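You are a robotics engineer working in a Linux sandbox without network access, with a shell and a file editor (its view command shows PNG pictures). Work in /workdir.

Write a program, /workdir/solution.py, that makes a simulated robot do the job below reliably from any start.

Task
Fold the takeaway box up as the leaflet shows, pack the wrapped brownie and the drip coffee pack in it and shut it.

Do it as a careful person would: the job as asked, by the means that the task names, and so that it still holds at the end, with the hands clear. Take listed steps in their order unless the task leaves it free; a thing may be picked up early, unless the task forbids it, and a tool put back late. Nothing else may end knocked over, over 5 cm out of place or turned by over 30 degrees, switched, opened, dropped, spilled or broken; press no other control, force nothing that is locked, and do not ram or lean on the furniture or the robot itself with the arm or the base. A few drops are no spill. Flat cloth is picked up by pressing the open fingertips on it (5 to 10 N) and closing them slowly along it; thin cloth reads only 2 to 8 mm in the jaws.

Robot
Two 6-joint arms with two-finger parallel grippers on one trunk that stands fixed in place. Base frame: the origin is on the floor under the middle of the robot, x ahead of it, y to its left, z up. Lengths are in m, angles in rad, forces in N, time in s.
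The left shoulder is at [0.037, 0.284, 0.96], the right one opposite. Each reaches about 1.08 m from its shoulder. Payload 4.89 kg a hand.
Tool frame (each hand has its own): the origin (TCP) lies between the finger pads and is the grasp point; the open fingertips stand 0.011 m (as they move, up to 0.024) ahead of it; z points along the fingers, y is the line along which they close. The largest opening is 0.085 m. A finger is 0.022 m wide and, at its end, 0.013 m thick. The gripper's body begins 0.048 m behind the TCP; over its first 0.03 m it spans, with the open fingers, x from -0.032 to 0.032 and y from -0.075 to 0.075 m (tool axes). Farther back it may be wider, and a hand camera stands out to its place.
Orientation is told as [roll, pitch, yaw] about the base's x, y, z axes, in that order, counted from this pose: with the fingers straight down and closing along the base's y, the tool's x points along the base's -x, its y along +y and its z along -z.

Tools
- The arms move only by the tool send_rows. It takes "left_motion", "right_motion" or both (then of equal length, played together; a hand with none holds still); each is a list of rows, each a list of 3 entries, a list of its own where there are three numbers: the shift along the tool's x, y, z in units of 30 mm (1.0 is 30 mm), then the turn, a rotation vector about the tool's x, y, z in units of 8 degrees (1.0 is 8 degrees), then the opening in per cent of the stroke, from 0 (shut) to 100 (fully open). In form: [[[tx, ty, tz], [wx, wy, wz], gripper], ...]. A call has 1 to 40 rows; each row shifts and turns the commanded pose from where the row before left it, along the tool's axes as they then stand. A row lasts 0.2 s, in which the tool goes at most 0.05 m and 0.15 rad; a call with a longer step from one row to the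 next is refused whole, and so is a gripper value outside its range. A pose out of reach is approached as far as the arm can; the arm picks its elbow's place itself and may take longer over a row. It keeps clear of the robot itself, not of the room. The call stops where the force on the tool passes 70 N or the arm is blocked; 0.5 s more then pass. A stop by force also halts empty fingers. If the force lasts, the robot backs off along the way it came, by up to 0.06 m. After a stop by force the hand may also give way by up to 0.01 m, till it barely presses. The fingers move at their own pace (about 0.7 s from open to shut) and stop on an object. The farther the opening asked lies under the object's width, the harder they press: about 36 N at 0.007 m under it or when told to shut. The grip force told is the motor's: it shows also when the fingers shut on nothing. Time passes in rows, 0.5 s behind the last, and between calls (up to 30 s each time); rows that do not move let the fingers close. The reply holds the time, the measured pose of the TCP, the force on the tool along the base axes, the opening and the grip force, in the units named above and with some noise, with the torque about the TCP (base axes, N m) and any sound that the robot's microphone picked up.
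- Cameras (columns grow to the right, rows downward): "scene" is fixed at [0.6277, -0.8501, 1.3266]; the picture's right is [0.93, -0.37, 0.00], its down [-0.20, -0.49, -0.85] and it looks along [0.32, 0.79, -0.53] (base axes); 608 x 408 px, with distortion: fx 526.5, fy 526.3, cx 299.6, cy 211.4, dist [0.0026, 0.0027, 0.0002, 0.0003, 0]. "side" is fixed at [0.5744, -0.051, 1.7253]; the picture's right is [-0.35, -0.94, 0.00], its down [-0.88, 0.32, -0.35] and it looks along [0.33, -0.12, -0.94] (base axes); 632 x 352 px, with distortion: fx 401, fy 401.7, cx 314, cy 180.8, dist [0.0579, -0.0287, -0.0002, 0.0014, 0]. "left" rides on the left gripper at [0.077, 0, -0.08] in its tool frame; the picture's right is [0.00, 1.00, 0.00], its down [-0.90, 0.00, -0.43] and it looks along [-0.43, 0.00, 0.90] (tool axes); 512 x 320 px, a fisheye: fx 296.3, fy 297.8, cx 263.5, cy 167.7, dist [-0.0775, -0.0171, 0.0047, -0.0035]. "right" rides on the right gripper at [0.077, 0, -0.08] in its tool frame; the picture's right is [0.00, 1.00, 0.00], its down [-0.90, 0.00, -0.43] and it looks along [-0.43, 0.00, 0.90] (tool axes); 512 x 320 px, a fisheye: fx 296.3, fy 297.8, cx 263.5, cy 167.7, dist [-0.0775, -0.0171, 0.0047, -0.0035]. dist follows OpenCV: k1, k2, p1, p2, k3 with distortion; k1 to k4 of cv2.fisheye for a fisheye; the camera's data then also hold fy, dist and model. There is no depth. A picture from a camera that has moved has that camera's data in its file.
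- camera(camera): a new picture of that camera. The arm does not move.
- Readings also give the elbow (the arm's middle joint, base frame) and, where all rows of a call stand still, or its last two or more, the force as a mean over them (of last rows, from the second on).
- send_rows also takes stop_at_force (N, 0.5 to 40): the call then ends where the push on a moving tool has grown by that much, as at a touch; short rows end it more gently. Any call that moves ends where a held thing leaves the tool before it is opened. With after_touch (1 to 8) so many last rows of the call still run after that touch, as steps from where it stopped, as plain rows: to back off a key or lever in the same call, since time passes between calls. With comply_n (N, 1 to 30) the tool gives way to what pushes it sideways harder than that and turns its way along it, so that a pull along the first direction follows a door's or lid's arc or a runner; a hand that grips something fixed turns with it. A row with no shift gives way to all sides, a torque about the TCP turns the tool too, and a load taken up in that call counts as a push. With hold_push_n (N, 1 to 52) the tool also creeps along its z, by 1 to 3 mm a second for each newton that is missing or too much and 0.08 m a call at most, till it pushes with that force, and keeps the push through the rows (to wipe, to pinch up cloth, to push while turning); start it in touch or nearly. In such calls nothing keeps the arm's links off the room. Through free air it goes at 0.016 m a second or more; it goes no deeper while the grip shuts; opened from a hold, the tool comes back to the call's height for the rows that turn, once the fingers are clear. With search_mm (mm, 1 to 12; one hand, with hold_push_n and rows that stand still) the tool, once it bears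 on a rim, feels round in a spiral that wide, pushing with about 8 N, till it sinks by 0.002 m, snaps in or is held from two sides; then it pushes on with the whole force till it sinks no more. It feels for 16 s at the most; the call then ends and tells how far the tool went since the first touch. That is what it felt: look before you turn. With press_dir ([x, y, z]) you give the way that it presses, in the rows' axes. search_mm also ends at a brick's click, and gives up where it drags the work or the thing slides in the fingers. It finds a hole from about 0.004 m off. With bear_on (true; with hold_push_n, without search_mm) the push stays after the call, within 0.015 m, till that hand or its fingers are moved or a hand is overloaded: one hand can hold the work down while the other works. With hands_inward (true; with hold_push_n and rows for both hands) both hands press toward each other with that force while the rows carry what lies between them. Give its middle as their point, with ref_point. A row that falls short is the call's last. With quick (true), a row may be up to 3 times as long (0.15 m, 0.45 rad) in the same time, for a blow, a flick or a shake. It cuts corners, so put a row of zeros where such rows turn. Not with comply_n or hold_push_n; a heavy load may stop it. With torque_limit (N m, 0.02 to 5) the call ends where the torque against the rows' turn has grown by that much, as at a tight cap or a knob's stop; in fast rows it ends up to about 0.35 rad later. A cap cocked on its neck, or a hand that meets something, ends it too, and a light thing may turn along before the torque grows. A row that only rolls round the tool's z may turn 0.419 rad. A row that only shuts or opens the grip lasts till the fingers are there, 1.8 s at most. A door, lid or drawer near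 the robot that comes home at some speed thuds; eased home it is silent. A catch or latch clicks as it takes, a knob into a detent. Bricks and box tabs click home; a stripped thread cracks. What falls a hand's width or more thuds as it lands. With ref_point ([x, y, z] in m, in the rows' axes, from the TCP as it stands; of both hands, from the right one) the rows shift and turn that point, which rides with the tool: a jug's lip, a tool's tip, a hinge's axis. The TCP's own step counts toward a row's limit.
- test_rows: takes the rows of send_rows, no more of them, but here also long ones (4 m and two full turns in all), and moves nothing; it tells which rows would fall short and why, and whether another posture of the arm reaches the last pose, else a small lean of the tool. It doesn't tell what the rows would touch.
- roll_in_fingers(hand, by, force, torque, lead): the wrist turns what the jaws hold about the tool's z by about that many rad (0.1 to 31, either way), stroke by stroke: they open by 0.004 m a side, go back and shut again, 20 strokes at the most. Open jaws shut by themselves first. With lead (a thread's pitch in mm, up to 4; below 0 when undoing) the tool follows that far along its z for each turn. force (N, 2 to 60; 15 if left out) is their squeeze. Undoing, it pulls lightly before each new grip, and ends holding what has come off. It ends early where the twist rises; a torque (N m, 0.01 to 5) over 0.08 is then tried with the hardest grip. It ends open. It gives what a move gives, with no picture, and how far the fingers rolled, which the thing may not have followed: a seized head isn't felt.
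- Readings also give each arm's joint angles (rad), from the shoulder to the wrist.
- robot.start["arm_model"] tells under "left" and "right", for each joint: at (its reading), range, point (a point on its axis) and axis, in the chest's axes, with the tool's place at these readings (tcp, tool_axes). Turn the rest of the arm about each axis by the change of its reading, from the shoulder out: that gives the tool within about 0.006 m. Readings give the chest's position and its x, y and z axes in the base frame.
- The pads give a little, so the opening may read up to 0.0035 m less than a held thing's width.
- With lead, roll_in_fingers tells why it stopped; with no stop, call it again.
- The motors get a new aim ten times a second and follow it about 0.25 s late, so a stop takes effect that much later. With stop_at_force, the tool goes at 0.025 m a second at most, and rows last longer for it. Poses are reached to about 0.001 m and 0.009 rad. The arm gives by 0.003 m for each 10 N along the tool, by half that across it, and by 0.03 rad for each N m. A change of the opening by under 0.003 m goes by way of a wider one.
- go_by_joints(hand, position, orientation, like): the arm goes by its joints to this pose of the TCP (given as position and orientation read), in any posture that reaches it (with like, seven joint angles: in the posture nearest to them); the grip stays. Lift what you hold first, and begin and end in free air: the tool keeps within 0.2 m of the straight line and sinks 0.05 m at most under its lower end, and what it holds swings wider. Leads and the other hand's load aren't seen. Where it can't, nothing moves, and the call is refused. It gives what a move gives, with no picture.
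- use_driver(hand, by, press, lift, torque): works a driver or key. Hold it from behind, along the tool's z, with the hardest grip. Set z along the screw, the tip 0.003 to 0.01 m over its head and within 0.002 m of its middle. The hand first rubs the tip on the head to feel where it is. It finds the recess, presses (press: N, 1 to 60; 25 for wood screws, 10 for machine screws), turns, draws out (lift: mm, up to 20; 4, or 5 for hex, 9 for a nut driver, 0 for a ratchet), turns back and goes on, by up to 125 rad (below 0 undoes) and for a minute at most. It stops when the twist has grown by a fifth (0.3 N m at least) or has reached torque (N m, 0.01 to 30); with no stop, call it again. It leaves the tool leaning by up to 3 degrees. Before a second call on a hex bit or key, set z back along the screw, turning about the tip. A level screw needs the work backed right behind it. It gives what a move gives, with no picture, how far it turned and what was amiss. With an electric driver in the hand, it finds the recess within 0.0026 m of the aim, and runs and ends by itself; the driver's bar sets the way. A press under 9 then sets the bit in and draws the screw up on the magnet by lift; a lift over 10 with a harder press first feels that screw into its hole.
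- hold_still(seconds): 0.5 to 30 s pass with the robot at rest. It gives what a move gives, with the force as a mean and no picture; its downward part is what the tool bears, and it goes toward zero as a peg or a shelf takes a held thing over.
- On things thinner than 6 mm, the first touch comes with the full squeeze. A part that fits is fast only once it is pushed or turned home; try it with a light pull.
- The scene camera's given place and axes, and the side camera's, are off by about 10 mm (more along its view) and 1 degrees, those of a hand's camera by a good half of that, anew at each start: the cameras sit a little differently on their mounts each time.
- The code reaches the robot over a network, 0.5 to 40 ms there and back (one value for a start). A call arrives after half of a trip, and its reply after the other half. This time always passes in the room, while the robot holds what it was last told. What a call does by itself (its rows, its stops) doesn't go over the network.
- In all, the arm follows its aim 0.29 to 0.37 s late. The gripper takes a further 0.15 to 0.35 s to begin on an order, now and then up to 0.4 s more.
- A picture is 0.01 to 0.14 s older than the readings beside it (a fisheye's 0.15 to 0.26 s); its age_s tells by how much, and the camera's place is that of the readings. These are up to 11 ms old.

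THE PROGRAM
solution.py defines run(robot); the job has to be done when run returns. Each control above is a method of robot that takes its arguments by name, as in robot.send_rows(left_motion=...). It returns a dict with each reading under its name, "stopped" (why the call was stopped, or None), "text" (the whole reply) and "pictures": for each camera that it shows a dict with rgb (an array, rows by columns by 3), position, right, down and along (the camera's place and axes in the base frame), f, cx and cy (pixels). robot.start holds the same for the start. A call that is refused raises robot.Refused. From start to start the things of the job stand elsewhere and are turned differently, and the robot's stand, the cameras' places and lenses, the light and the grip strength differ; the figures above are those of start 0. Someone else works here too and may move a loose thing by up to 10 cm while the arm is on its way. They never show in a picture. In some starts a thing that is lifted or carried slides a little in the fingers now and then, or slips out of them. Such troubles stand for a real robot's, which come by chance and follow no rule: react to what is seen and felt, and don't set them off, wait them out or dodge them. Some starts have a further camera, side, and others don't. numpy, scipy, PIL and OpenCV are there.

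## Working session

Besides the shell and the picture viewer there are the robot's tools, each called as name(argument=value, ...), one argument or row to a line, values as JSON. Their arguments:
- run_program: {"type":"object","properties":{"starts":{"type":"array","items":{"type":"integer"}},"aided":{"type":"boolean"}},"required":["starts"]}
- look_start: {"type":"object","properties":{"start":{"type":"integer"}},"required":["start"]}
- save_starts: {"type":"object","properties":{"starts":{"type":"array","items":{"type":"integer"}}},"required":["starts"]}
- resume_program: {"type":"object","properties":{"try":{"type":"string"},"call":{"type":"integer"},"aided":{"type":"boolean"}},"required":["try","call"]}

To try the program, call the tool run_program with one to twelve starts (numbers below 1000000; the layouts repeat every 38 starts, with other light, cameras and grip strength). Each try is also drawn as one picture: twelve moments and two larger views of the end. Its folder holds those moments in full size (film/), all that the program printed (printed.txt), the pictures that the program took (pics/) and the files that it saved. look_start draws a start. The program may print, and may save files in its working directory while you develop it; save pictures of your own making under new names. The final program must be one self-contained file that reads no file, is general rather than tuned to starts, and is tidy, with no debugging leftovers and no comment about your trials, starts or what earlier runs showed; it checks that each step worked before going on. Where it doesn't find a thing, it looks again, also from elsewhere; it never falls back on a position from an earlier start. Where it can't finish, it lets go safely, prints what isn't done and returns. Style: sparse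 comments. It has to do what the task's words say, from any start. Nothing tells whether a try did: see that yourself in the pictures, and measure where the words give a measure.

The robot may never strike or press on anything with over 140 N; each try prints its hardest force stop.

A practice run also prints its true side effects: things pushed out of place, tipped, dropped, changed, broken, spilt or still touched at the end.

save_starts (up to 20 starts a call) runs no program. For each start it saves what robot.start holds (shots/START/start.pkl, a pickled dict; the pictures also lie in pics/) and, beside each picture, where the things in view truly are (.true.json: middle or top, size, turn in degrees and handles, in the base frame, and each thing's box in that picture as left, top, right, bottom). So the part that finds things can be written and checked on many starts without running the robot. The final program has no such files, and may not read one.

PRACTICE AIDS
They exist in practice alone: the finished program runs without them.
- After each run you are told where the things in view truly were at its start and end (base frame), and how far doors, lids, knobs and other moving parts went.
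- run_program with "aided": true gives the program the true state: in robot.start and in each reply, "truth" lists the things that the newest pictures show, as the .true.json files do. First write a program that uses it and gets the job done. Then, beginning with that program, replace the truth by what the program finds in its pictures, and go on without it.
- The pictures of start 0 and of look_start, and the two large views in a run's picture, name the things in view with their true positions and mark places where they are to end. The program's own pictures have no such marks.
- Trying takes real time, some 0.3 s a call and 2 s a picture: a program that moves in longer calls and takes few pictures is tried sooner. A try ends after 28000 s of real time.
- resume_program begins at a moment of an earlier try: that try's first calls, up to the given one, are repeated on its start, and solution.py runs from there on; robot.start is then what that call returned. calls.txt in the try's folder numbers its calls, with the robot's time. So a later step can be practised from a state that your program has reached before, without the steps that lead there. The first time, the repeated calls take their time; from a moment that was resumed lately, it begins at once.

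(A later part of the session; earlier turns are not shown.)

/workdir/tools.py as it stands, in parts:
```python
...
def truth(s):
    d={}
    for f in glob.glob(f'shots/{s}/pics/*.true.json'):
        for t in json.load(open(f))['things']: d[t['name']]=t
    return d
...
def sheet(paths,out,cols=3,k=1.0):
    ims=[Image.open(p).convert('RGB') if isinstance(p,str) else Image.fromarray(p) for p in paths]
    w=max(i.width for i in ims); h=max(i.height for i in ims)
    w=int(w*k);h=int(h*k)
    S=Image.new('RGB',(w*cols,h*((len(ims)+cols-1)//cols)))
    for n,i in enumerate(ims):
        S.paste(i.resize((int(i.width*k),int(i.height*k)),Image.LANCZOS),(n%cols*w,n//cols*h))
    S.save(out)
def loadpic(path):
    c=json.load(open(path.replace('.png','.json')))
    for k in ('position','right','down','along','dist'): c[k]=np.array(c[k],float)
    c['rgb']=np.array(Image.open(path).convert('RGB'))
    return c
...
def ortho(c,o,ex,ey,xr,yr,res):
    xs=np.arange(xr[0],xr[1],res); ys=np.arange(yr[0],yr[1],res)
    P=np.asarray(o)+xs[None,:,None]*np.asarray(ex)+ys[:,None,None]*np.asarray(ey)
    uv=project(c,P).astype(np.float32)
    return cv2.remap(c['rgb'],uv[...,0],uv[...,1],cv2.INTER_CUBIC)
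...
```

run_program(
  starts=[6],
  aided=true,
)

```text
start 6: the program ran to its end; ended at 222 s after 115 calls; force stops 0; side effects: none; picture: runs/013_start6/film.png
truly, at the start (base frame, m): takeaway box middle [0.75, 0.06, 0.749], turned -90.0 degrees; wrapped brownie middle [0.937, 0.242, 0.756], turned 83.0 degrees; takeaway box inside top [0.754, 0.06, 0.751], turned -90.0 degrees; drip coffee pack middle [0.937, -0.161, 0.756], turned 70.0 degrees; takeaway box left front ear middle [0.679, 0.164, 0.749], turned to -0.0 degrees (shut 90.0, open 0.0); takeaway box left inner wall middle [0.75, 0.241, 0.749], turned to -0.0 degrees (shut 90.0, open 0.0); takeaway box left wall top middle [0.75, 0.21, 0.749], turned to -0.0 degrees (shut 90.0, open 0.0); takeaway box left outer wall middle [0.75, 0.178, 0.749], turned to 0.0 degrees (shut 90.0, open 0.0); takeaway box right front ear middle [0.679, -0.044, 0.749], turned to -0.0 degrees (shut 90.0, open 0.0); takeaway box right inner wall middle [0.75, -0.121, 0.749], turned to -0.0 degrees (shut 90.0, open 0.0); takeaway box front wall middle [0.677, 0.06, 0.749], turned to 0.0 degrees (shut 90.0, open 0.0); takeaway box right wall top middle [0.75, -0.09, 0.749], turned to -0.0 degrees (shut 90.0, open 0.0); takeaway box right outer wall middle [0.75, -0.058, 0.749], turned to 0.0 degrees (shut 90.0, open 0.0); takeaway box left back ear middle [0.821, 0.164, 0.749], turned to 0.0 degrees (shut 90.0, open 0.0)
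truly, at the end (base frame, m): takeaway box middle [0.751, 0.062, 0.749], turned -90.0 degrees; wrapped brownie middle [0.937, 0.242, 0.756], turned 83.0 degrees; takeaway box inside top [0.755, 0.062, 0.751], turned -90.0 degrees; drip coffee pack middle [0.937, -0.161, 0.756], turned 70.0 degrees; takeaway box front wall middle [0.678, 0.062, 0.75], turned to 0.0 degrees (shut 90.0, open 0.0); takeaway box back wall middle [0.824, 0.062, 0.749], turned to 0.0 degrees (shut 90.0, open 0.0); takeaway box right outer wall middle [0.751, -0.055, 0.749], turned to -0.0 degrees (shut 90.0, open 0.0); box board middle [0.835, 0.06, 0.744], turned -90.0 degrees; takeaway box right front ear middle [0.679, -0.041, 0.75], turned to 0.0 degrees (shut 90.0, open 0.0); takeaway box right back ear middle [0.822, -0.041, 0.75], turned to 0.0 degrees (shut 90.0, open 0.0); takeaway box right wall top middle [0.751, -0.087, 0.75], turned to 0.1 degrees (shut 90.0, open 0.0); takeaway box left outer wall middle [0.751, 0.18, 0.749], turned to 0.0 degrees (shut 90.0, open 0.0); takeaway box lid middle [0.895, 0.062, 0.749], turned to -0.0 degrees (shut 90.0, open 0.0); takeaway box right inner wall middle [0.751, -0.119, 0.75], turned to 0.1 degrees (shut 90.0, open 0.0); takeaway box left front ear middle [0.679, 0.166, 0.75], turned to 0.0 degrees (shut 90.0, open 0.0); takeaway box left back ear middle [0.822, 0.166, 0.749], turned to 0.0 degrees (shut 90.0, open 0.0)
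truly, parts that move: takeaway box left front ear turns from 90 (shut) to 0 (open) degrees: -0 at the start, -0 to -0 on the way, 0 at the end; takeaway box left inner wall turns from 90 (shut) to 0 (open) degrees: -0 at the start, -0 to -0 on the way, -0 at the end; takeaway box left wall top turns from 90 (shut) to 0 (open) degrees: -0 at the start, -0 to -0 on the way, -0 at the end; takeaway box left outer wall turns from 90 (shut) to 0 (open) degrees: 0 at the start, 0 to 0 on the way, 0 at the end; takeaway box right front ear turns from 90 (shut) to 0 (open) degrees: -0 at the start, -0 to -0 on the way, 0 at the end; takeaway box right inner wall turns from 90 (shut) to 0 (open) degrees: -0 at the start, -0 to 0.1 on the way, 0.1 at the end; takeaway box front wall turns from 90 (shut) to 0 (open) degrees: 0 at the start, 0 to 0 on the way, 0 at the end; takeaway box right wall top turns from 90 (shut) to 0 (open) degrees: -0 at the start, -0.1 to 0.1 on the way, 0.1 at the end
rx35 0 h 24.2 [ 0.8 -1.2  6.9] tool [ 0. -7. 24.]
rx45 0 h 22.9 [-1.2 -0.4  6.5] tool [ 0. -8. 25.]
rx50 0 h 22.4 [-0.5 -0.2  8.6] tool [  0. -23.   8.]
rx55 0 h 24.4 [-0.2  3.2  7.2] tool [  0. -34.  -6.]
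rx65 0 h 28.3 [-0.9  0.7  5.6] tool [  0. -36. -10.]
rx75 0 h 51.5 [-0.1  0.4 -0.4] tool [  0. -41.  45.]
rx50 50 h 37.6 [-0.4 -1.4  3.1] tool [  0. -28.  25.]
rx60 50 h 42.5 [-0.6 -0.1  6.9] tool [  0. -56. -12.]
rx50 100 h 46.9 [ 0.5 -0.6  1.7] tool [  0. -67.  -7.]
rx60 100 h 50.3 [-0.2 -0.8  6.7] tool [  0. -67. -15.]
camdown45 0 h 24.8 [-2.7 -1.9  7.5] tool [ 9. -0. 26.]
camdown60 0 h 32.3 [-1.1  0.1  4.3] tool [ 88.  -0. -88.]
camdown70 0 h 55.6 [-1.5  1.7  5.7] tool [  96.   -0. -102.]
camup60 0 h 21.4 [-1.2 -0.5  9.5] tool [-12.  -0.  21.]
camup70 0 h 21.6 [0.5 2.5 6.1] tool [-58.  -0. -96.]
solution.py:95: RuntimeWarning: divide by zero encountered in scalar divide
  oy=(T[0]-h/1000*F[1])/F[2]
camup80 0 h 86.9 [-0.6 -0.2  0. ] tool [inf inf inf]
```

```bash
cd /workdir; ls; ls runs dev v | head -100; cat dev/lib0.py; cat tools.py
```

```text
dev
pics
runs
shots
solution.py
start0
tools.py
v
dev:
e1.py
e2.py
e3.py
e4.py
e5.py
e6.py
e7.py
e8.py
e9.py
lib0.py

runs:
003_start2
004_start2
005_start2
006_start2
007_start2
008_start2
009_start2
010_start2
011_start2
012_start6
013_start6

v:
a.png
b.png
import time, pickle, json
import numpy as np, cv2
from scipy.spatial.transform import Rotation as Rot, Slerp

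R0 = np.diag([-1.0, 1.0, -1.0])
def rpy2R(o): return Rot.from_euler('xyz', o).as_matrix() @ R0
def R2rpy(R): return Rot.from_matrix(R @ R0.T).as_euler('xyz')
def rx(d): return Rot.from_euler('x', d, degrees=True).as_matrix()
def ry(d): return Rot.from_euler('y', d, degrees=True).as_matrix()
def rz(d): return Rot.from_euler('z', d, degrees=True).as_matrix()
def A(*v): return np.array(v, float)
def unit(v): v = np.asarray(v, float); return v / np.linalg.norm(v)
def frame(z, y):
    z = unit(z); y = np.asarray(y, float); y = unit(y - z * (y @ z))
    return np.column_stack([np.cross(y, z), y, z])
np.set_printoptions(precision=4, suppress=True, linewidth=200)

class Bot:
    def __init__(s, robot):
        s.r = robot; s.last = robot.start; s.cmd = {}; s.grip = {}
        for h in ('left', 'right'):
            s.cmd[h] = s.pose(h); s.grip[h] = float(np.clip(s.last[h + '_opening'] / 0.085 * 100, 0, 100))
            if s.grip[h] < 4: s.grip[h] = 0
        s.truth = {}
        s.note(s.last)
    def note(s, rep):
        if 'left_position' in rep: s.last = rep
        for t in (rep.get('truth') or []):
            if isinstance(t, dict): s.truth[t['name'].replace('takeaway box ', '')] = t
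    def pose(s, h): return np.array(s.last[h + '_position']), rpy2R(s.last[h + '_orientation'])
    def force(s, h): return np.array(s.last[h + '_wrist_force'])
    def move(s, left=None, right=None, step=0.04, turn=0.13, **kw):
        paths = {h: p for h, p in (('left', left), ('right', right)) if p is not None}
        n = max(len(p) for p in paths.values())
        rows = {h: [] for h in paths}; poses = {h: [] for h in paths}
        cur = dict(s.cmd); grip = dict(s.grip)
        for i in range(n):
            goal = {}
            k = 1
            for h, p in paths.items():
                w = p[min(i, len(p) - 1)]
                P = cur[h][0] if w[0] is None else np.asarray(w[0], float)
                R = cur[h][1] if w[1] is None else w[1]
                if len(w) > 2 and w[2] is not None: grip[h] = float(w[2])
                rv = Rot.from_matrix(cur[h][1].T @ R).as_rotvec()
                goal[h] = (P, R, rv)
                k = max(k, int(np.ceil(np.linalg.norm(P - cur[h][0]) / step - 1e-6)), int(np.ceil(np.linalg.norm(rv) / turn - 1e-6)))
            for h, (P, R, rv) in goal.items():
                p0, Rc = cur[h]; d = (P - p0) / k
                for j in range(k):
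                    rows[h].append([(Rc.T @ d / 0.03).tolist(), (rv / k / np.radians(8)).tolist(), grip[h]])
                    Rc = Rc @ Rot.from_rotvec(rv / k).as_matrix()
                    poses[h].append((p0 + d * (j + 1), Rc))
                cur[h] = (P, R)
        m = len(next(iter(rows.values())))
        for a in range(0, m, 40):
            rep = s.r.send_rows(**{h + '_motion': rows[h][a:a + 40] for h in rows}, **kw)
            s.note(rep)
            b = min(a + 40, m) - 1
            for h in rows:
                s.cmd[h] = poses[h][b]; s.grip[h] = rows[h][b][2]
            if rep['stopped'] or 'hold_push_n' in kw or 'comply_n' in kw:
                for h in rows: s.cmd[h] = s.pose(h)
            for h in rows:
                e = np.linalg.norm(s.pose(h)[0] - s.cmd[h][0])
                if any("short by" in l for l in other(rep)):
                    print('SHORT', h, e, [l for l in rep['text'].split('\n') if not l.startswith(('left_', 'right_', 'chest', 'clock'))]); s.cmd[h] = s.pose(h)
            if rep['stopped']:
                ('stop_at_force' in kw or print('STOPPED', rep['stopped'])); break
        return rep
    def go(s, h, p=None, R=None, g=None, **kw): return s.move(**{h: [(p, R, g)]}, **kw)
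    def cam(s, name):
        rep = s.r.camera(camera=name); s.note(rep)
        return rep['pictures'][name]
    def say(s, tag=''):
        print(tag, 't=%.1f' % s.last['clock'], *[f"{h[0]}: p={s.pose(h)[0]} err={(s.pose(h)[0]-s.cmd[h][0])*1000} F={s.force(h)} o={s.last[h+'_opening']}" for h in ('left', 'right')], sep='\n   ')
    def ang(s, *names):
        return ' '.join(f"{n}={s.truth[n]['now']:.0f}" for n in (names or [k for k in s.truth if 'now' in s.truth[k] and abs(s.truth[k]['now']) >= 1]) if n in s.truth)
    def brief(s, tag, h='left'):
        t = s.truth.get('takeaway box', {})
        print(tag, f"err={np.round((s.pose(h)[0]-s.cmd[h][0])*1000,1)} F={s.force(h)} |", s.ang(), '|', t.get('centre'), t.get('yaw'), t.get('tilt'))
def other(rep): return [l for l in rep['text'].split('\n') if not l.startswith(('left_', 'right_', 'chest', 'clock', 'left joints', 'right joints'))]
TIP = 0.0237
import json, pickle, glob, os
import numpy as np, cv2
from PIL import Image
def truth(s):
    d={}
    for f in glob.glob(f'shots/{s}/pics/*.true.json'):
        for t in json.load(open(f))['things']: d[t['name']]=t
    return d
def up(path,out,k=2,crop=None):
    im=Image.open(path)
    if crop: im=im.crop(crop)
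    im.resize((int(im.width*k),int(im.height*k)),Image.LANCZOS).save(out)
def sheet(paths,out,cols=3,k=1.0):
    ims=[Image.open(p).convert('RGB') if isinstance(p,str) else Image.fromarray(p) for p in paths]
    w=max(i.width for i in ims); h=max(i.height for i in ims)
    w=int(w*k);h=int(h*k)
    S=Image.new('RGB',(w*cols,h*((len(ims)+cols-1)//cols)))
    for n,i in enumerate(ims):
        S.paste(i.resize((int(i.width*k),int(i.height*k)),Image.LANCZOS),(n%cols*w,n//cols*h))
    S.save(out)
def loadpic(path):
    c=json.load(open(path.replace('.png','.json')))
    for k in ('position','right','down','along','dist'): c[k]=np.array(c[k],float)
    c['rgb']=np.array(Image.open(path).convert('RGB'))
    return c
def project(c,P):
    P=np.asarray(P,float); d=P-c['position']
    x,y,z=d@c['right'],d@c['down'],d@c['along']
    k=c['dist']
    if c['model']=='fisheye':
        r=np.hypot(x,y)+1e-12; t=np.arctan2(r,z); t2=t*t
        s=t*(1+t2*(k[0]+t2*(k[1]+t2*(k[2]+t2*k[3]))))/r
        s=np.where(t<1.15,s,1e3)
        a,b=x*s,y*s
    else:
        a,b=x/z,y/z; r2=a*a+b*b; s=1+r2*(k[0]+r2*(k[1]+r2*k[4]))
        a,b=a*s+2*k[2]*a*b+k[3]*(r2+2*a*a), b*s+k[2]*(r2+2*b*b)+2*k[3]*a*b
    return np.stack([c['f']*a+c['cx'],c['fy']*b+c['cy']],-1)
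def ortho(c,o,ex,ey,xr,yr,res):
    xs=np.arange(xr[0],xr[1],res); ys=np.arange(yr[0],yr[1],res)
    P=np.asarray(o)+xs[None,:,None]*np.asarray(ex)+ys[:,None,None]*np.asarray(ey)
    uv=project(c,P).astype(np.float32)
    return cv2.remap(c['rgb'],uv[...,0],uv[...,1],cv2.INTER_CUBIC)
def grid(im,xr,yr,res,st=0.01):
    im=im.copy()
    o=im.copy()
    for x in np.arange(np.ceil(xr[0]/st)*st,xr[1],st):
        i=int(round((x-xr[0])/res)); cv2.line(o,(i,0),(i,im.shape[0]),(0,0,255),1)
    for y in np.arange(np.ceil(yr[0]/st)*st,yr[1],st):
        i=int(round((y-yr[0])/res)); cv2.line(o,(0,i),(im.shape[1],i),(0,0,255),1)
    im=cv2.addWeighted(im,0.75,o,0.25,0)
    for x in np.arange(np.ceil(xr[0]/st/2)*st*2,xr[1],2*st):
        cv2.putText(im,'%d'%round(x*1000),(int((x-xr[0])/res)-10,12),0,0.4,(255,255,255),1)
    for y in np.arange(np.ceil(yr[0]/st/2)*st*2,yr[1],2*st):
        cv2.putText(im,'%d'%round(y*1000),(0,int((y-yr[0])/res)+4),0,0.4,(255,255,255),1)
    return im
```

```bash
cd /workdir; for f in dev/e6.py dev/e9.py; do echo "## $f"; cat $f; done; cat shots/2/pics/000_scene.true.json | head -c 5000
```

```text
## dev/e6.py
def run(robot):
    b = Bot(robot)
    O = A(0.753,-0.04,0.748)
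    Rr = rx(35)@R0
    def tcp(R, p, off): return O + p - R @ off
    def L(u, z, R=R0, v=0.04): return (tcp(R, A(u,v,z), A(-0.011,0,TIP)), R, 0)
    def P(a, r, R):
        t = np.radians(a)
        return L(-0.044-r*np.cos(t)-0.0015*np.sin(t),0.0015-0.0015*np.cos(t)+r*np.sin(t), R)
    hold = tcp(Rr, A(-0.02,-0.06,0.003), A(0,-0.00635,TIP))
    b.move(right=[(b.cmd['right'][0]+A(0,0,0.03),None),(hold+A(0,0,0.02),Rr),(hold+A(0,0,0.004),Rr)], left=[L(-0.115,0.05),L(-0.115,0.03)])
    b.move(right=[(hold-A(0,0,0.008),Rr,0)]*2, step=0.004); print(b.force('right'))
    b.move(left=[L(-0.112,0.0005)]*2+[L(-0.102,0.0005)]*2,step=0.005); b.brief('in')
    def Q(a, r, al, up):
        t = np.radians(a); R = ry(-al)@R0
        return (tcp(R, A(-0.044-r*np.cos(t)-0.0015*np.sin(t),0.04,0.0015-0.0015*np.cos(t)+r*np.sin(t)), A(-0.011,0,TIP-up)), R, 0)
    for a,r,al in ((9,0.0565,0),(12,0.0565,6),(16,0.0565,14),(20,0.0565,22),(25,0.0565,28),(30,0.0565,30)):
        b.move(left=[Q(a,r,al,0.007)]*2,step=0.005); b.brief(f'q {a}')
    def Rn(a): return ry(-np.clip(15+a*0.5,0,50))@R0
    b.move(left=[P(32,0.05,Rn(30))],step=0.004); b.brief('30')
    if b.truth['front wall']['now']<25: return
    cur=30
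    for top in (45,60,90,110,130,150,165):
        b.move(left=[P(a,0.048,Rn(a)) for a in np.arange(cur,top+1,5)]+[(None,None)]*4, step=0.01); b.brief(f'top {top}')
        cur=max(top-60,20)
        b.move(left=[P(a,0.048,Rn(a)) for a in np.arange(top,cur-1,-5)]+[(None,None)]*4, step=0.01); b.brief(f'back {cur}')
        if top in (90,165): robot.hold_still(seconds=30); b.brief('30 s')
    b.cam('side')
## dev/e9.py
def run(robot):
    b = Bot(robot)
    X,Y=0.75,0.03
    b.move(left=[(A(0.5,0.45,1.05),R0,100)], right=[(A(X,Y,0.9),R0,0)])
    def probe(R, g, z0, tag):
        b.move(right=[(A(X,Y,0.87),None,g),(None,R,g),(None,R,g),(None,R,g),(A(X,Y,z0),R,g),(None,None)])
        r=b.move(right=[(A(X,Y,0.752),R,g)], step=0.003, stop_at_force=3)
        h=(b.pose('right')[0][2]-0.751)*1000
        b.move(right=[(b.cmd['right'][0]-A(0,0,0.004),None)]+[(None,None)]*5)
        T=np.mean([robot.hold_still(seconds=0.5)['right_torque'] for i in range(4)],0)
        F=b.force('right')
        oy=(T[0]-h/1000*F[1])/F[2]
        print(tag, g, 'h %.1f'%h, F, 'tool', np.round(R.T@A(0,oy*1000,-h),0))
    for a in (35,45,50,55,65,75): probe(rx(a)@R0,0,0.84,f'rx{a}')
    for a in (50,60): probe(rx(a)@R0,50,0.84,f'rx{a}')
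    for a in (50,60): probe(rx(a)@R0,100,0.84,f'rx{a}')
    for a in (45,60,70): probe(rx(a)@rz(90)@R0,0,0.84,f'camdown{a}')
    b.move(right=[(A(X,Y,0.9),R0,0)])
    for a in (60,70,80): probe(rx(a)@rz(-90)@R0,0,0.84,f'camup{a}')
    b.move(right=[(A(X,Y,0.9),None,0)])
{"time_s": 0.0, "things": [{"name": "takeaway box", "centre": [0.75, -0.04, 0.749], "size": [0.176, 0.088, 0.003], "yaw": -90.0, "tilt": 0, "foot_top_z": [0.748, 0.751], "box": [291, 187, 341, 257]}, {"name": "wrapped brownie", "centre": [0.855, 0.251, 0.756], "size": [0.075, 0.046, 0.017], "yaw": 109.0, "tilt": 0, "foot_top_z": [0.748, 0.765], "box": [261, 331, 300, 380]}, {"name": "takeaway box inside", "top": [0.754, -0.04, 0.751], "size": [0.132, 0.061], "yaw": -90.0}, {"name": "drip coffee pack", "centre": [0.904, -0.25, 0.756], "size": [0.095, 0.048, 0.016], "yaw": -167.0, "tilt": 0, "foot_top_z": [0.748, 0.764], "box": [220, 141, 262, 169]}, {"name": "takeaway box left inner wall", "centre": [0.75, 0.141, 0.749], "handles": [[0.75, 0.162, 0.749]], "moves": "turns", "axis": [1.0, 0.0, 0.0], "pivot": [0.75, 0.113, 0.749], "now": -0.0, "shut_open": [90.0, 0.0], "box": [305, 279, 348, 310]}, {"name": "takeaway box left wall top", "centre": [0.75, 0.11, 0.749], "moves": "turns", "axis": [1.0, 0.0, 0.0], "pivot": [0.75, 0.106, 0.749], "now": -0.0, "shut_open": [90.0, 0.0], "box": [305, 277, 345, 284]}, {"name": "takeaway box left front ear", "centre": [0.679, 0.064, 0.749], "handles": [[0.682, 0.077, 0.749]], "moves": "turns", "axis": [1.0, 0.0, 0.0], "pivot": [0.676, 0.045, 0.749], "now": -0.0, "shut_open": [90.0, 0.0], "box": [342, 248, 367, 268]}, {"name": "takeaway box right inner wall", "centre": [0.75, -0.221, 0.749], "handles": [[0.75, -0.242, 0.749]], "moves": "turns", "axis": [-1.0, 0.0, 0.0], "pivot":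 [0.75, -0.193, 0.749], "now": -0.0, "shut_open": [90.0, 0.0], "box": [287, 149, 323, 169]}, {"name": "takeaway box left outer wall", "centre": [0.75, 0.078, 0.749], "moves": "turns", "axis": [1.0, 0.0, 0.0], "pivot": [0.75, 0.048, 0.749], "now": 0.0, "shut_open": [90.0, 0.0], "box": [300, 252, 347, 282]}, {"name": "takeaway box right front ear", "centre": [0.679, -0.144, 0.749], "handles": [[0.682, -0.157, 0.749]], "moves": "turns", "axis": [-1.0, 0.0, 0.0], "pivot": [0.676, -0.125, 0.749], "now": -0.0, "shut_open": [90.0, 0.0], "box": [327, 173, 352, 187]}, {"name": "takeaway box right wall top", "centre": [0.75, -0.19, 0.749], "moves": "turns", "axis": [-1.0, 0.0, 0.0], "pivot": [0.75, -0.186, 0.749], "now": -0.0, "shut_open": [90.0, 0.0], "box": [289, 166, 323, 171]}, {"name": "takeaway box right outer wall", "centre": [0.75, -0.158, 0.749], "moves": "turns", "axis": [-1.0, 0.0, 0.0], "pivot": [0.75, -0.128, 0.749], "now": 0.0, "shut_open": [90.0, 0.0], "box": [287, 168, 328, 191]}, {"name": "takeaway box left back ear", "centre": [0.821, 0.064, 0.749], "handles": [[0.818, 0.077, 0.749]], "moves": "turns", "axis": [1.0, 0.0, 0.0], "pivot": [0.824, 0.045, 0.749], "now": 0.0, "shut_open": [90.0, 0.0], "box": [273, 255, 300, 275]}, {"name": "takeaway box right back ear", "centre": [0.821, -0.144, 0.749], "handles": [[0.818, -0.157, 0.749]], "moves": "turns", "axis": [-1.0, 0.0, 0.0], "pivot": [0.824, -0.125, 0.749], "now": 0.0, "shut_open": [90.0, 0.0], "box": [267, 178, 289, 194]}, {"name": "takeaway box front wall", "centre": [0.677, -0.04, 0.749], "moves": "turns", "axis": [0.0, 1.0, 0.0], "pivot": [0.706, -0.04, 0.749], "now": 0.0, "shut_open": [90.0, 0.0], "box": [328, 185, 367, 251]}, {"name": "takeaway box left lid wing", "centre": [0.894, 0.058, 0.749], "handles":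 [[0.902, 0.078, 0.749]], "moves": "turns", "axis": [1.0, 0.0, 0.0], "pivot": [0.893, 0.037, 0.749], "now": 0.0, "shut_open": [90.0, 0.0], "box": [235, 255, 271, 280]}]}
```

View /workdir/start0/pics/000_side.png

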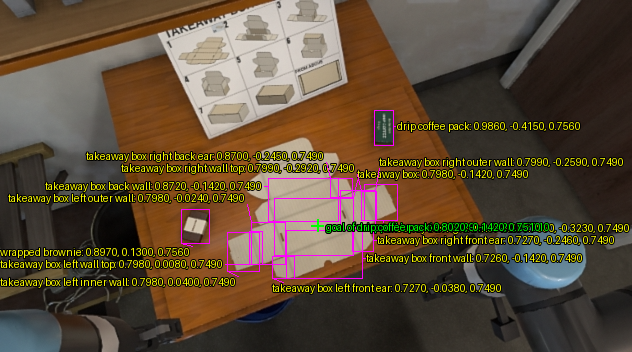

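View /workdir/start0/pics/000_scene.png

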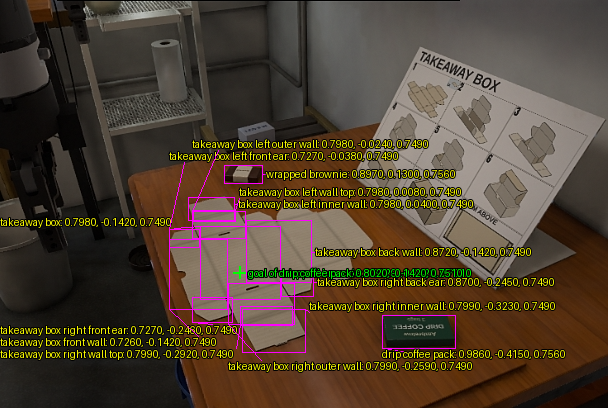

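```bash
cd /workdir; python -c "
import pickle,numpy as np
np.set_printoptions(precision=4,suppress=True,linewidth=200)
d=pickle.load(open('shots/2/start.pkl','rb'))
print(d.keys()); import pprint; pprint.pprint(d['arm_model'],width=200,compact=True)
print(d['text'][:1500])
"; ls pics | head; ls runs/011_start2 runs/011_start2/pics runs/011_start2/film
```

```text
dict_keys(['stopped', 'text', 'clock', 'left_position', 'left_orientation', 'left_wrist_force', 'left_torque', 'left_opening', 'left_grasp_force', 'left_joint angles', 'left_elbow', 'right_position', 'right_orientation', 'right_wrist_force', 'right_torque', 'right_opening', 'right_grasp_force', 'right_joint angles', 'right_elbow', 'chest position', 'chest axes', 'pictures', 'arm_model'])
{'left': {'at': [0.07889, 0.22585, 0.0, 1.60745, 1.83329, 1.5708, 0.07889],
          'axis': [[0.0, 0.0, -1.0], [0.0789, 0.9969, 0.0], [0.0, 0.0, 0.0], [0.0789, 0.9969, 0.0], [-0.0789, -0.9969, 0.0], [0.9969, -0.0789, 0.0], [0.0, 0.0, 1.0]],
          'point': [[0.06, 0.42, 0.0], [0.0491, 0.2824, 0.0], [0.0491, 0.2824, 0.0], [0.1543, 0.4055, 0.4142], [0.5317, 0.3757, 0.3125], [0.5217, 0.2491, 0.3125], [0.6214, 0.2412, 0.2125]],
          'range': [[-2.96706, 2.96706], [-1.65806, 1.95477], [0.0, 0.0], [0.03491, 2.86234], [-1.15192, 4.76475], [-2.96706, 2.96706], [-3.05433, 3.05433]],
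          'slides': [False, False, False, False, False, False, False],
          'tcp': [0.6214, 0.2412, 0.0705],
          'tool_axes': [[-1.0, 0.0, 0.0], [0.0, 1.0, 0.0], [0.0, 0.0, -1.0]]},
 'right': {'at': [0.03089, 0.21572, 0.0, 1.50168, 1.7174, 1.5708, 0.03089],
           'axis': [[0.0, 0.0, 1.0], [-0.0309, 0.9995, 0.0], [0.0, 0.0, 0.0], [-0.0309, 0.9995, 0.0], [0.0309, -0.9995, 0.0], [-0.9995, -0.0309, 0.0], [0.0, -0.0001, -1.0]],
           'point': [[0.06, -0.42, 0.0], [0.0557, -0.2821, 0.0], [0.0557, -0.2821, 0.0], [0.1508, -0.4102, 0.4151], [0.5384, -0.3982, 0.3579], [0.5344, -0.2713, 0.3579], [0.6344, -0.2682, 0.2579]],
           'range': [[-2.96706, 2.96706], [-1.65806, 1.95477], [0.0, 0.0], [0.03491, 2.86234], [-1.15192, 4.76475], [-2.96706, 2.96706], [-3.05433, 3.05433]],
           'slides': [False, False, False, False, False, False, False],
           'tcp': [0.6344, -0.2682, 0.1158],
           'tool_axes': [[-1.0, 0.0, 0.0], [0.0, 1.0, -0.0001], [0.0, -0.0001, -1.0]]}}
clock: 0.0
left_position: [0.6214, 0.2412, 1.0304]
left_orientation: [0.0, 0.0, 0.0]
left_wrist_force: [0.4, 0.4, 0.3]
left_torque: [-0.02, 0.03, 0.03]
left_opening: 0.085
left_grasp_force: 0.0
left_joint angles: [0.079, 0.225, 0.0, 1.607, 1.833, 1.571, 0.079]
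left_elbow: [0.156, 0.4057, 1.3739]
right_position: [0.6345, -0.2682, 1.0758]
right_orientation: [0.0, 0.0, 0.0]
right_wrist_force: [-0.2, -0.6, 0.4]
right_torque: [-0.01, -0.02, 0.02]
right_opening: 0.085
right_grasp_force: 0.0
right_joint angles: [0.031, 0.216, 0.0, 1.501, 1.717, 1.571, 0.031]
right_elbow: [0.149, -0.4119, 1.3748]
chest position: [0.0001, 0.0002, 0.9598]
chest axes: [[1.0, 0.0, 0.0], [0.0, 1.0, 0.0], [0.0, 0.0, 1.0]]
runs/011_start2:
calls.txt
film
film.png
printed.txt
solution.py

runs/011_start2/film:
00_46s.png
01_52s.png
02_58s.png
03_58s.png
04_64s.png
05_69s.png
06_74s.png
07_79s.png
08_84s.png
09_84s.png
10_90s.png
11_90s.pngls: cannot access 'runs/011_start2/pics': No such file or directory
```

```bash
cd /workdir; cat > /tmp/a.py <<'E'
import sys; sys.path.insert(0,'/workdir')
from tools import *
for s in range(38):
    t=truth(s); b=t['takeaway box']; c=np.array(b['centre']); a=np.radians(b['yaw']+90)
    U=np.array([np.cos(a),np.sin(a),0]); V=np.array([-U[1],U[0],0])
    o=''
    for n in ('wrapped brownie','drip coffee pack'):
        if n in t:
            d=np.array(t[n]['centre'])-c
            o+=' | %4.0f %4.0f %4.0f (%.2f %.2f)'%(d@U*1e3,d@V*1e3,(t[n]['yaw']-b['yaw']-90+90)%180-90,*t[n]['centre'][:2])
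        else: o+=' | -'
    print('%2d %.3f %.3f %.3f %4.0f'%(s,*c,b['yaw']+90),o, len(glob.glob(f'shots/{s}/pics/*side.png')))
E
python /tmp/a.py
```

```text
 0 0.798 -0.142 0.749    0  |   99  272  -33 (0.90 0.13) |  188 -273  -23 (0.99 -0.41) 1
 1 0.629 -0.205 0.749   45  |   58  276   32 (0.47 0.03) |  223 -185  -15 (0.92 -0.18) 1
 2 0.750 -0.040 0.749    0  |  105  291  -71 (0.85 0.25) |  154 -210   13 (0.90 -0.25) 1
 3 0.749 -0.042 0.749    0  |  181  239  -26 (0.93 0.20) |   93 -268    5 (0.84 -0.31) 1
 4 0.700 -0.134 0.749   45  |  182  250  -32 (0.65 0.17) |  200 -187    9 (0.97 -0.12) 1
 5 0.750 -0.040 0.749    0  |  139  237    9 (0.89 0.20) |  149 -282   82 (0.90 -0.32) 1
 6 0.750 0.060 0.749    0  |  187  182   83 (0.94 0.24) |  187 -221   70 (0.94 -0.16) 1
 7 0.757 -0.005 0.749   20  |  158  210  -36 (0.83 0.25) |   -1 -320   28 (0.86 -0.31) 1
 8 0.832 0.004 0.749  229  | -194  -92   35 (0.89 0.21) |  210  231  -21 (0.87 -0.31) 1
 9 0.743 0.062 0.749    1  |  117  174  -19 (0.86 0.24) |  193 -259   84 (0.94 -0.19) 1
10 0.770 -0.066 0.749   18  |  130  283   71 (0.81 0.24) |  112 -212   -6 (0.94 -0.23) 1
11 0.750 -0.090 0.749    0  |  189  268  -28 (0.94 0.18) |  198 -191  -19 (0.95 -0.28) 1
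12 0.742 -0.038 0.749    1  |   50  264  -48 (0.79 0.23) |  211 -242   64 (0.96 -0.28) 1
13 0.793 -0.139 0.749   -1  |   88  296  -85 (0.89 0.15) |  204 -209  -72 (0.99 -0.35) 1
14 0.737 0.058 0.749    0  |   78  291  -28 (0.81 0.35) |  152 -229  -36 (0.89 -0.17) 1
15 0.750 0.010 0.749    0  |  159  280   70 (0.91 0.29) |   88 -276  -59 (0.84 -0.27) 1
16 0.800 0.010 0.749    0  |  213  198   52 (1.01 0.21) |  121 -257   37 (0.92 -0.25) 1
17 0.746 -0.034 0.749    1  |  101  281  -58 (0.84 0.25) |  104 -227   -2 (0.85 -0.26) 1
18 0.744 0.049 0.749    0  |  140  228   -5 (0.88 0.28) |  184 -237  -25 (0.93 -0.19) 1
19 0.800 0.010 0.749    0  |   72  286   -9 (0.87 0.30) |  192 -241  -76 (0.99 -0.23) 1
20 0.750 0.060 0.749    0  |  207  209  -82 (0.96 0.27) |  114 -268  -31 (0.86 -0.21) 1
21 0.747 0.040 0.749    6  |  243  212  -37 (0.97 0.28) |   87 -288    4 (0.86 -0.24) 1
22 0.750 -0.040 0.749    0  |  184  273   59 (0.93 0.23) |  147 -270   74 (0.90 -0.31) 1
23 0.750 0.010 0.749    0  |  135  266   89 (0.89 0.28) |  189 -268  -31 (0.94 -0.26) 1
24 0.750 -0.140 0.749    0  |  160  235   50 (0.91 0.10) |  183 -212  -79 (0.93 -0.35) 1
25 0.800 0.010 0.749    0  |   79  231  -88 (0.88 0.24) |  161 -269   -6 (0.96 -0.26) 1
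26 0.740 0.063 0.749   -1  |  156  227   40 (0.90 0.29) |  152 -274  -81 (0.89 -0.21) 1
27 0.750 -0.043 0.749    0  |  103  252   56 (0.85 0.21) |  161 -221  -82 (0.91 -0.26) 1
28 0.719 0.041 0.749   -1  |  181  235   33 (0.90 0.27) |  171 -236  -59 (0.89 -0.20) 1
29 0.750 -0.140 0.749    0  |  168  242   19 (0.92 0.10) |  146 -264   58 (0.90 -0.40) 1
30 0.750 -0.040 0.749    0  |  132  271  -73 (0.88 0.23) |  216 -198   86 (0.97 -0.24) 1
31 0.800 0.010 0.749    0  |   94  198  -86 (0.89 0.21) |  221 -192    1 (1.02 -0.18) 1
32 0.748 -0.033 0.749    1  |  184  202  -10 (0.93 0.17) |   94 -282   70 (0.85 -0.31) 1
33 0.800 -0.040 0.749    0  |  142  289   47 (0.94 0.25) |  197 -219   19 (1.00 -0.26) 1
34 0.743 0.047 0.749    0  |  140  218  -79 (0.88 0.27) |  148 -225  -14 (0.89 -0.18) 1
35 0.750 -0.140 0.749    0  |  155  213  -80 (0.91 0.07) |  173 -282   78 (0.92 -0.42) 1
36 0.750 0.060 0.749    0  |   97  241   69 (0.85 0.30) |   98 -290   80 (0.85 -0.23) 1
37 0.750 -0.090 0.749    0  |  116  238   28 (0.87 0.15) |  173 -197  -16 (0.92 -0.29) 1
```

```bash
cd /workdir; cat > /tmp/a.py <<'E'
import sys; sys.path.insert(0,'/workdir')
from tools import *
ims=[]
for s in (0,1,7,8,10,21):
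    t=truth(s); b=t['takeaway box']; c=np.array(b['centre'])
    f=glob.glob(f'shots/{s}/pics/*side.png') or glob.glob(f'shots/{s}/pics/*scene.png')
    cam=loadpic(f[0])
    im=ortho(cam,[c[0],c[1],0.748],[0,-1,0],[-1,0,0],(-0.5,0.5),(-0.45,0.3),0.002)
    cv2.putText(im,str(s),(5,20),0,0.7,(255,255,0),2); ims.append(im)
sheet(ims,'v/a.png',3)
E
python /tmp/a.py
```

```text
(no output)
```

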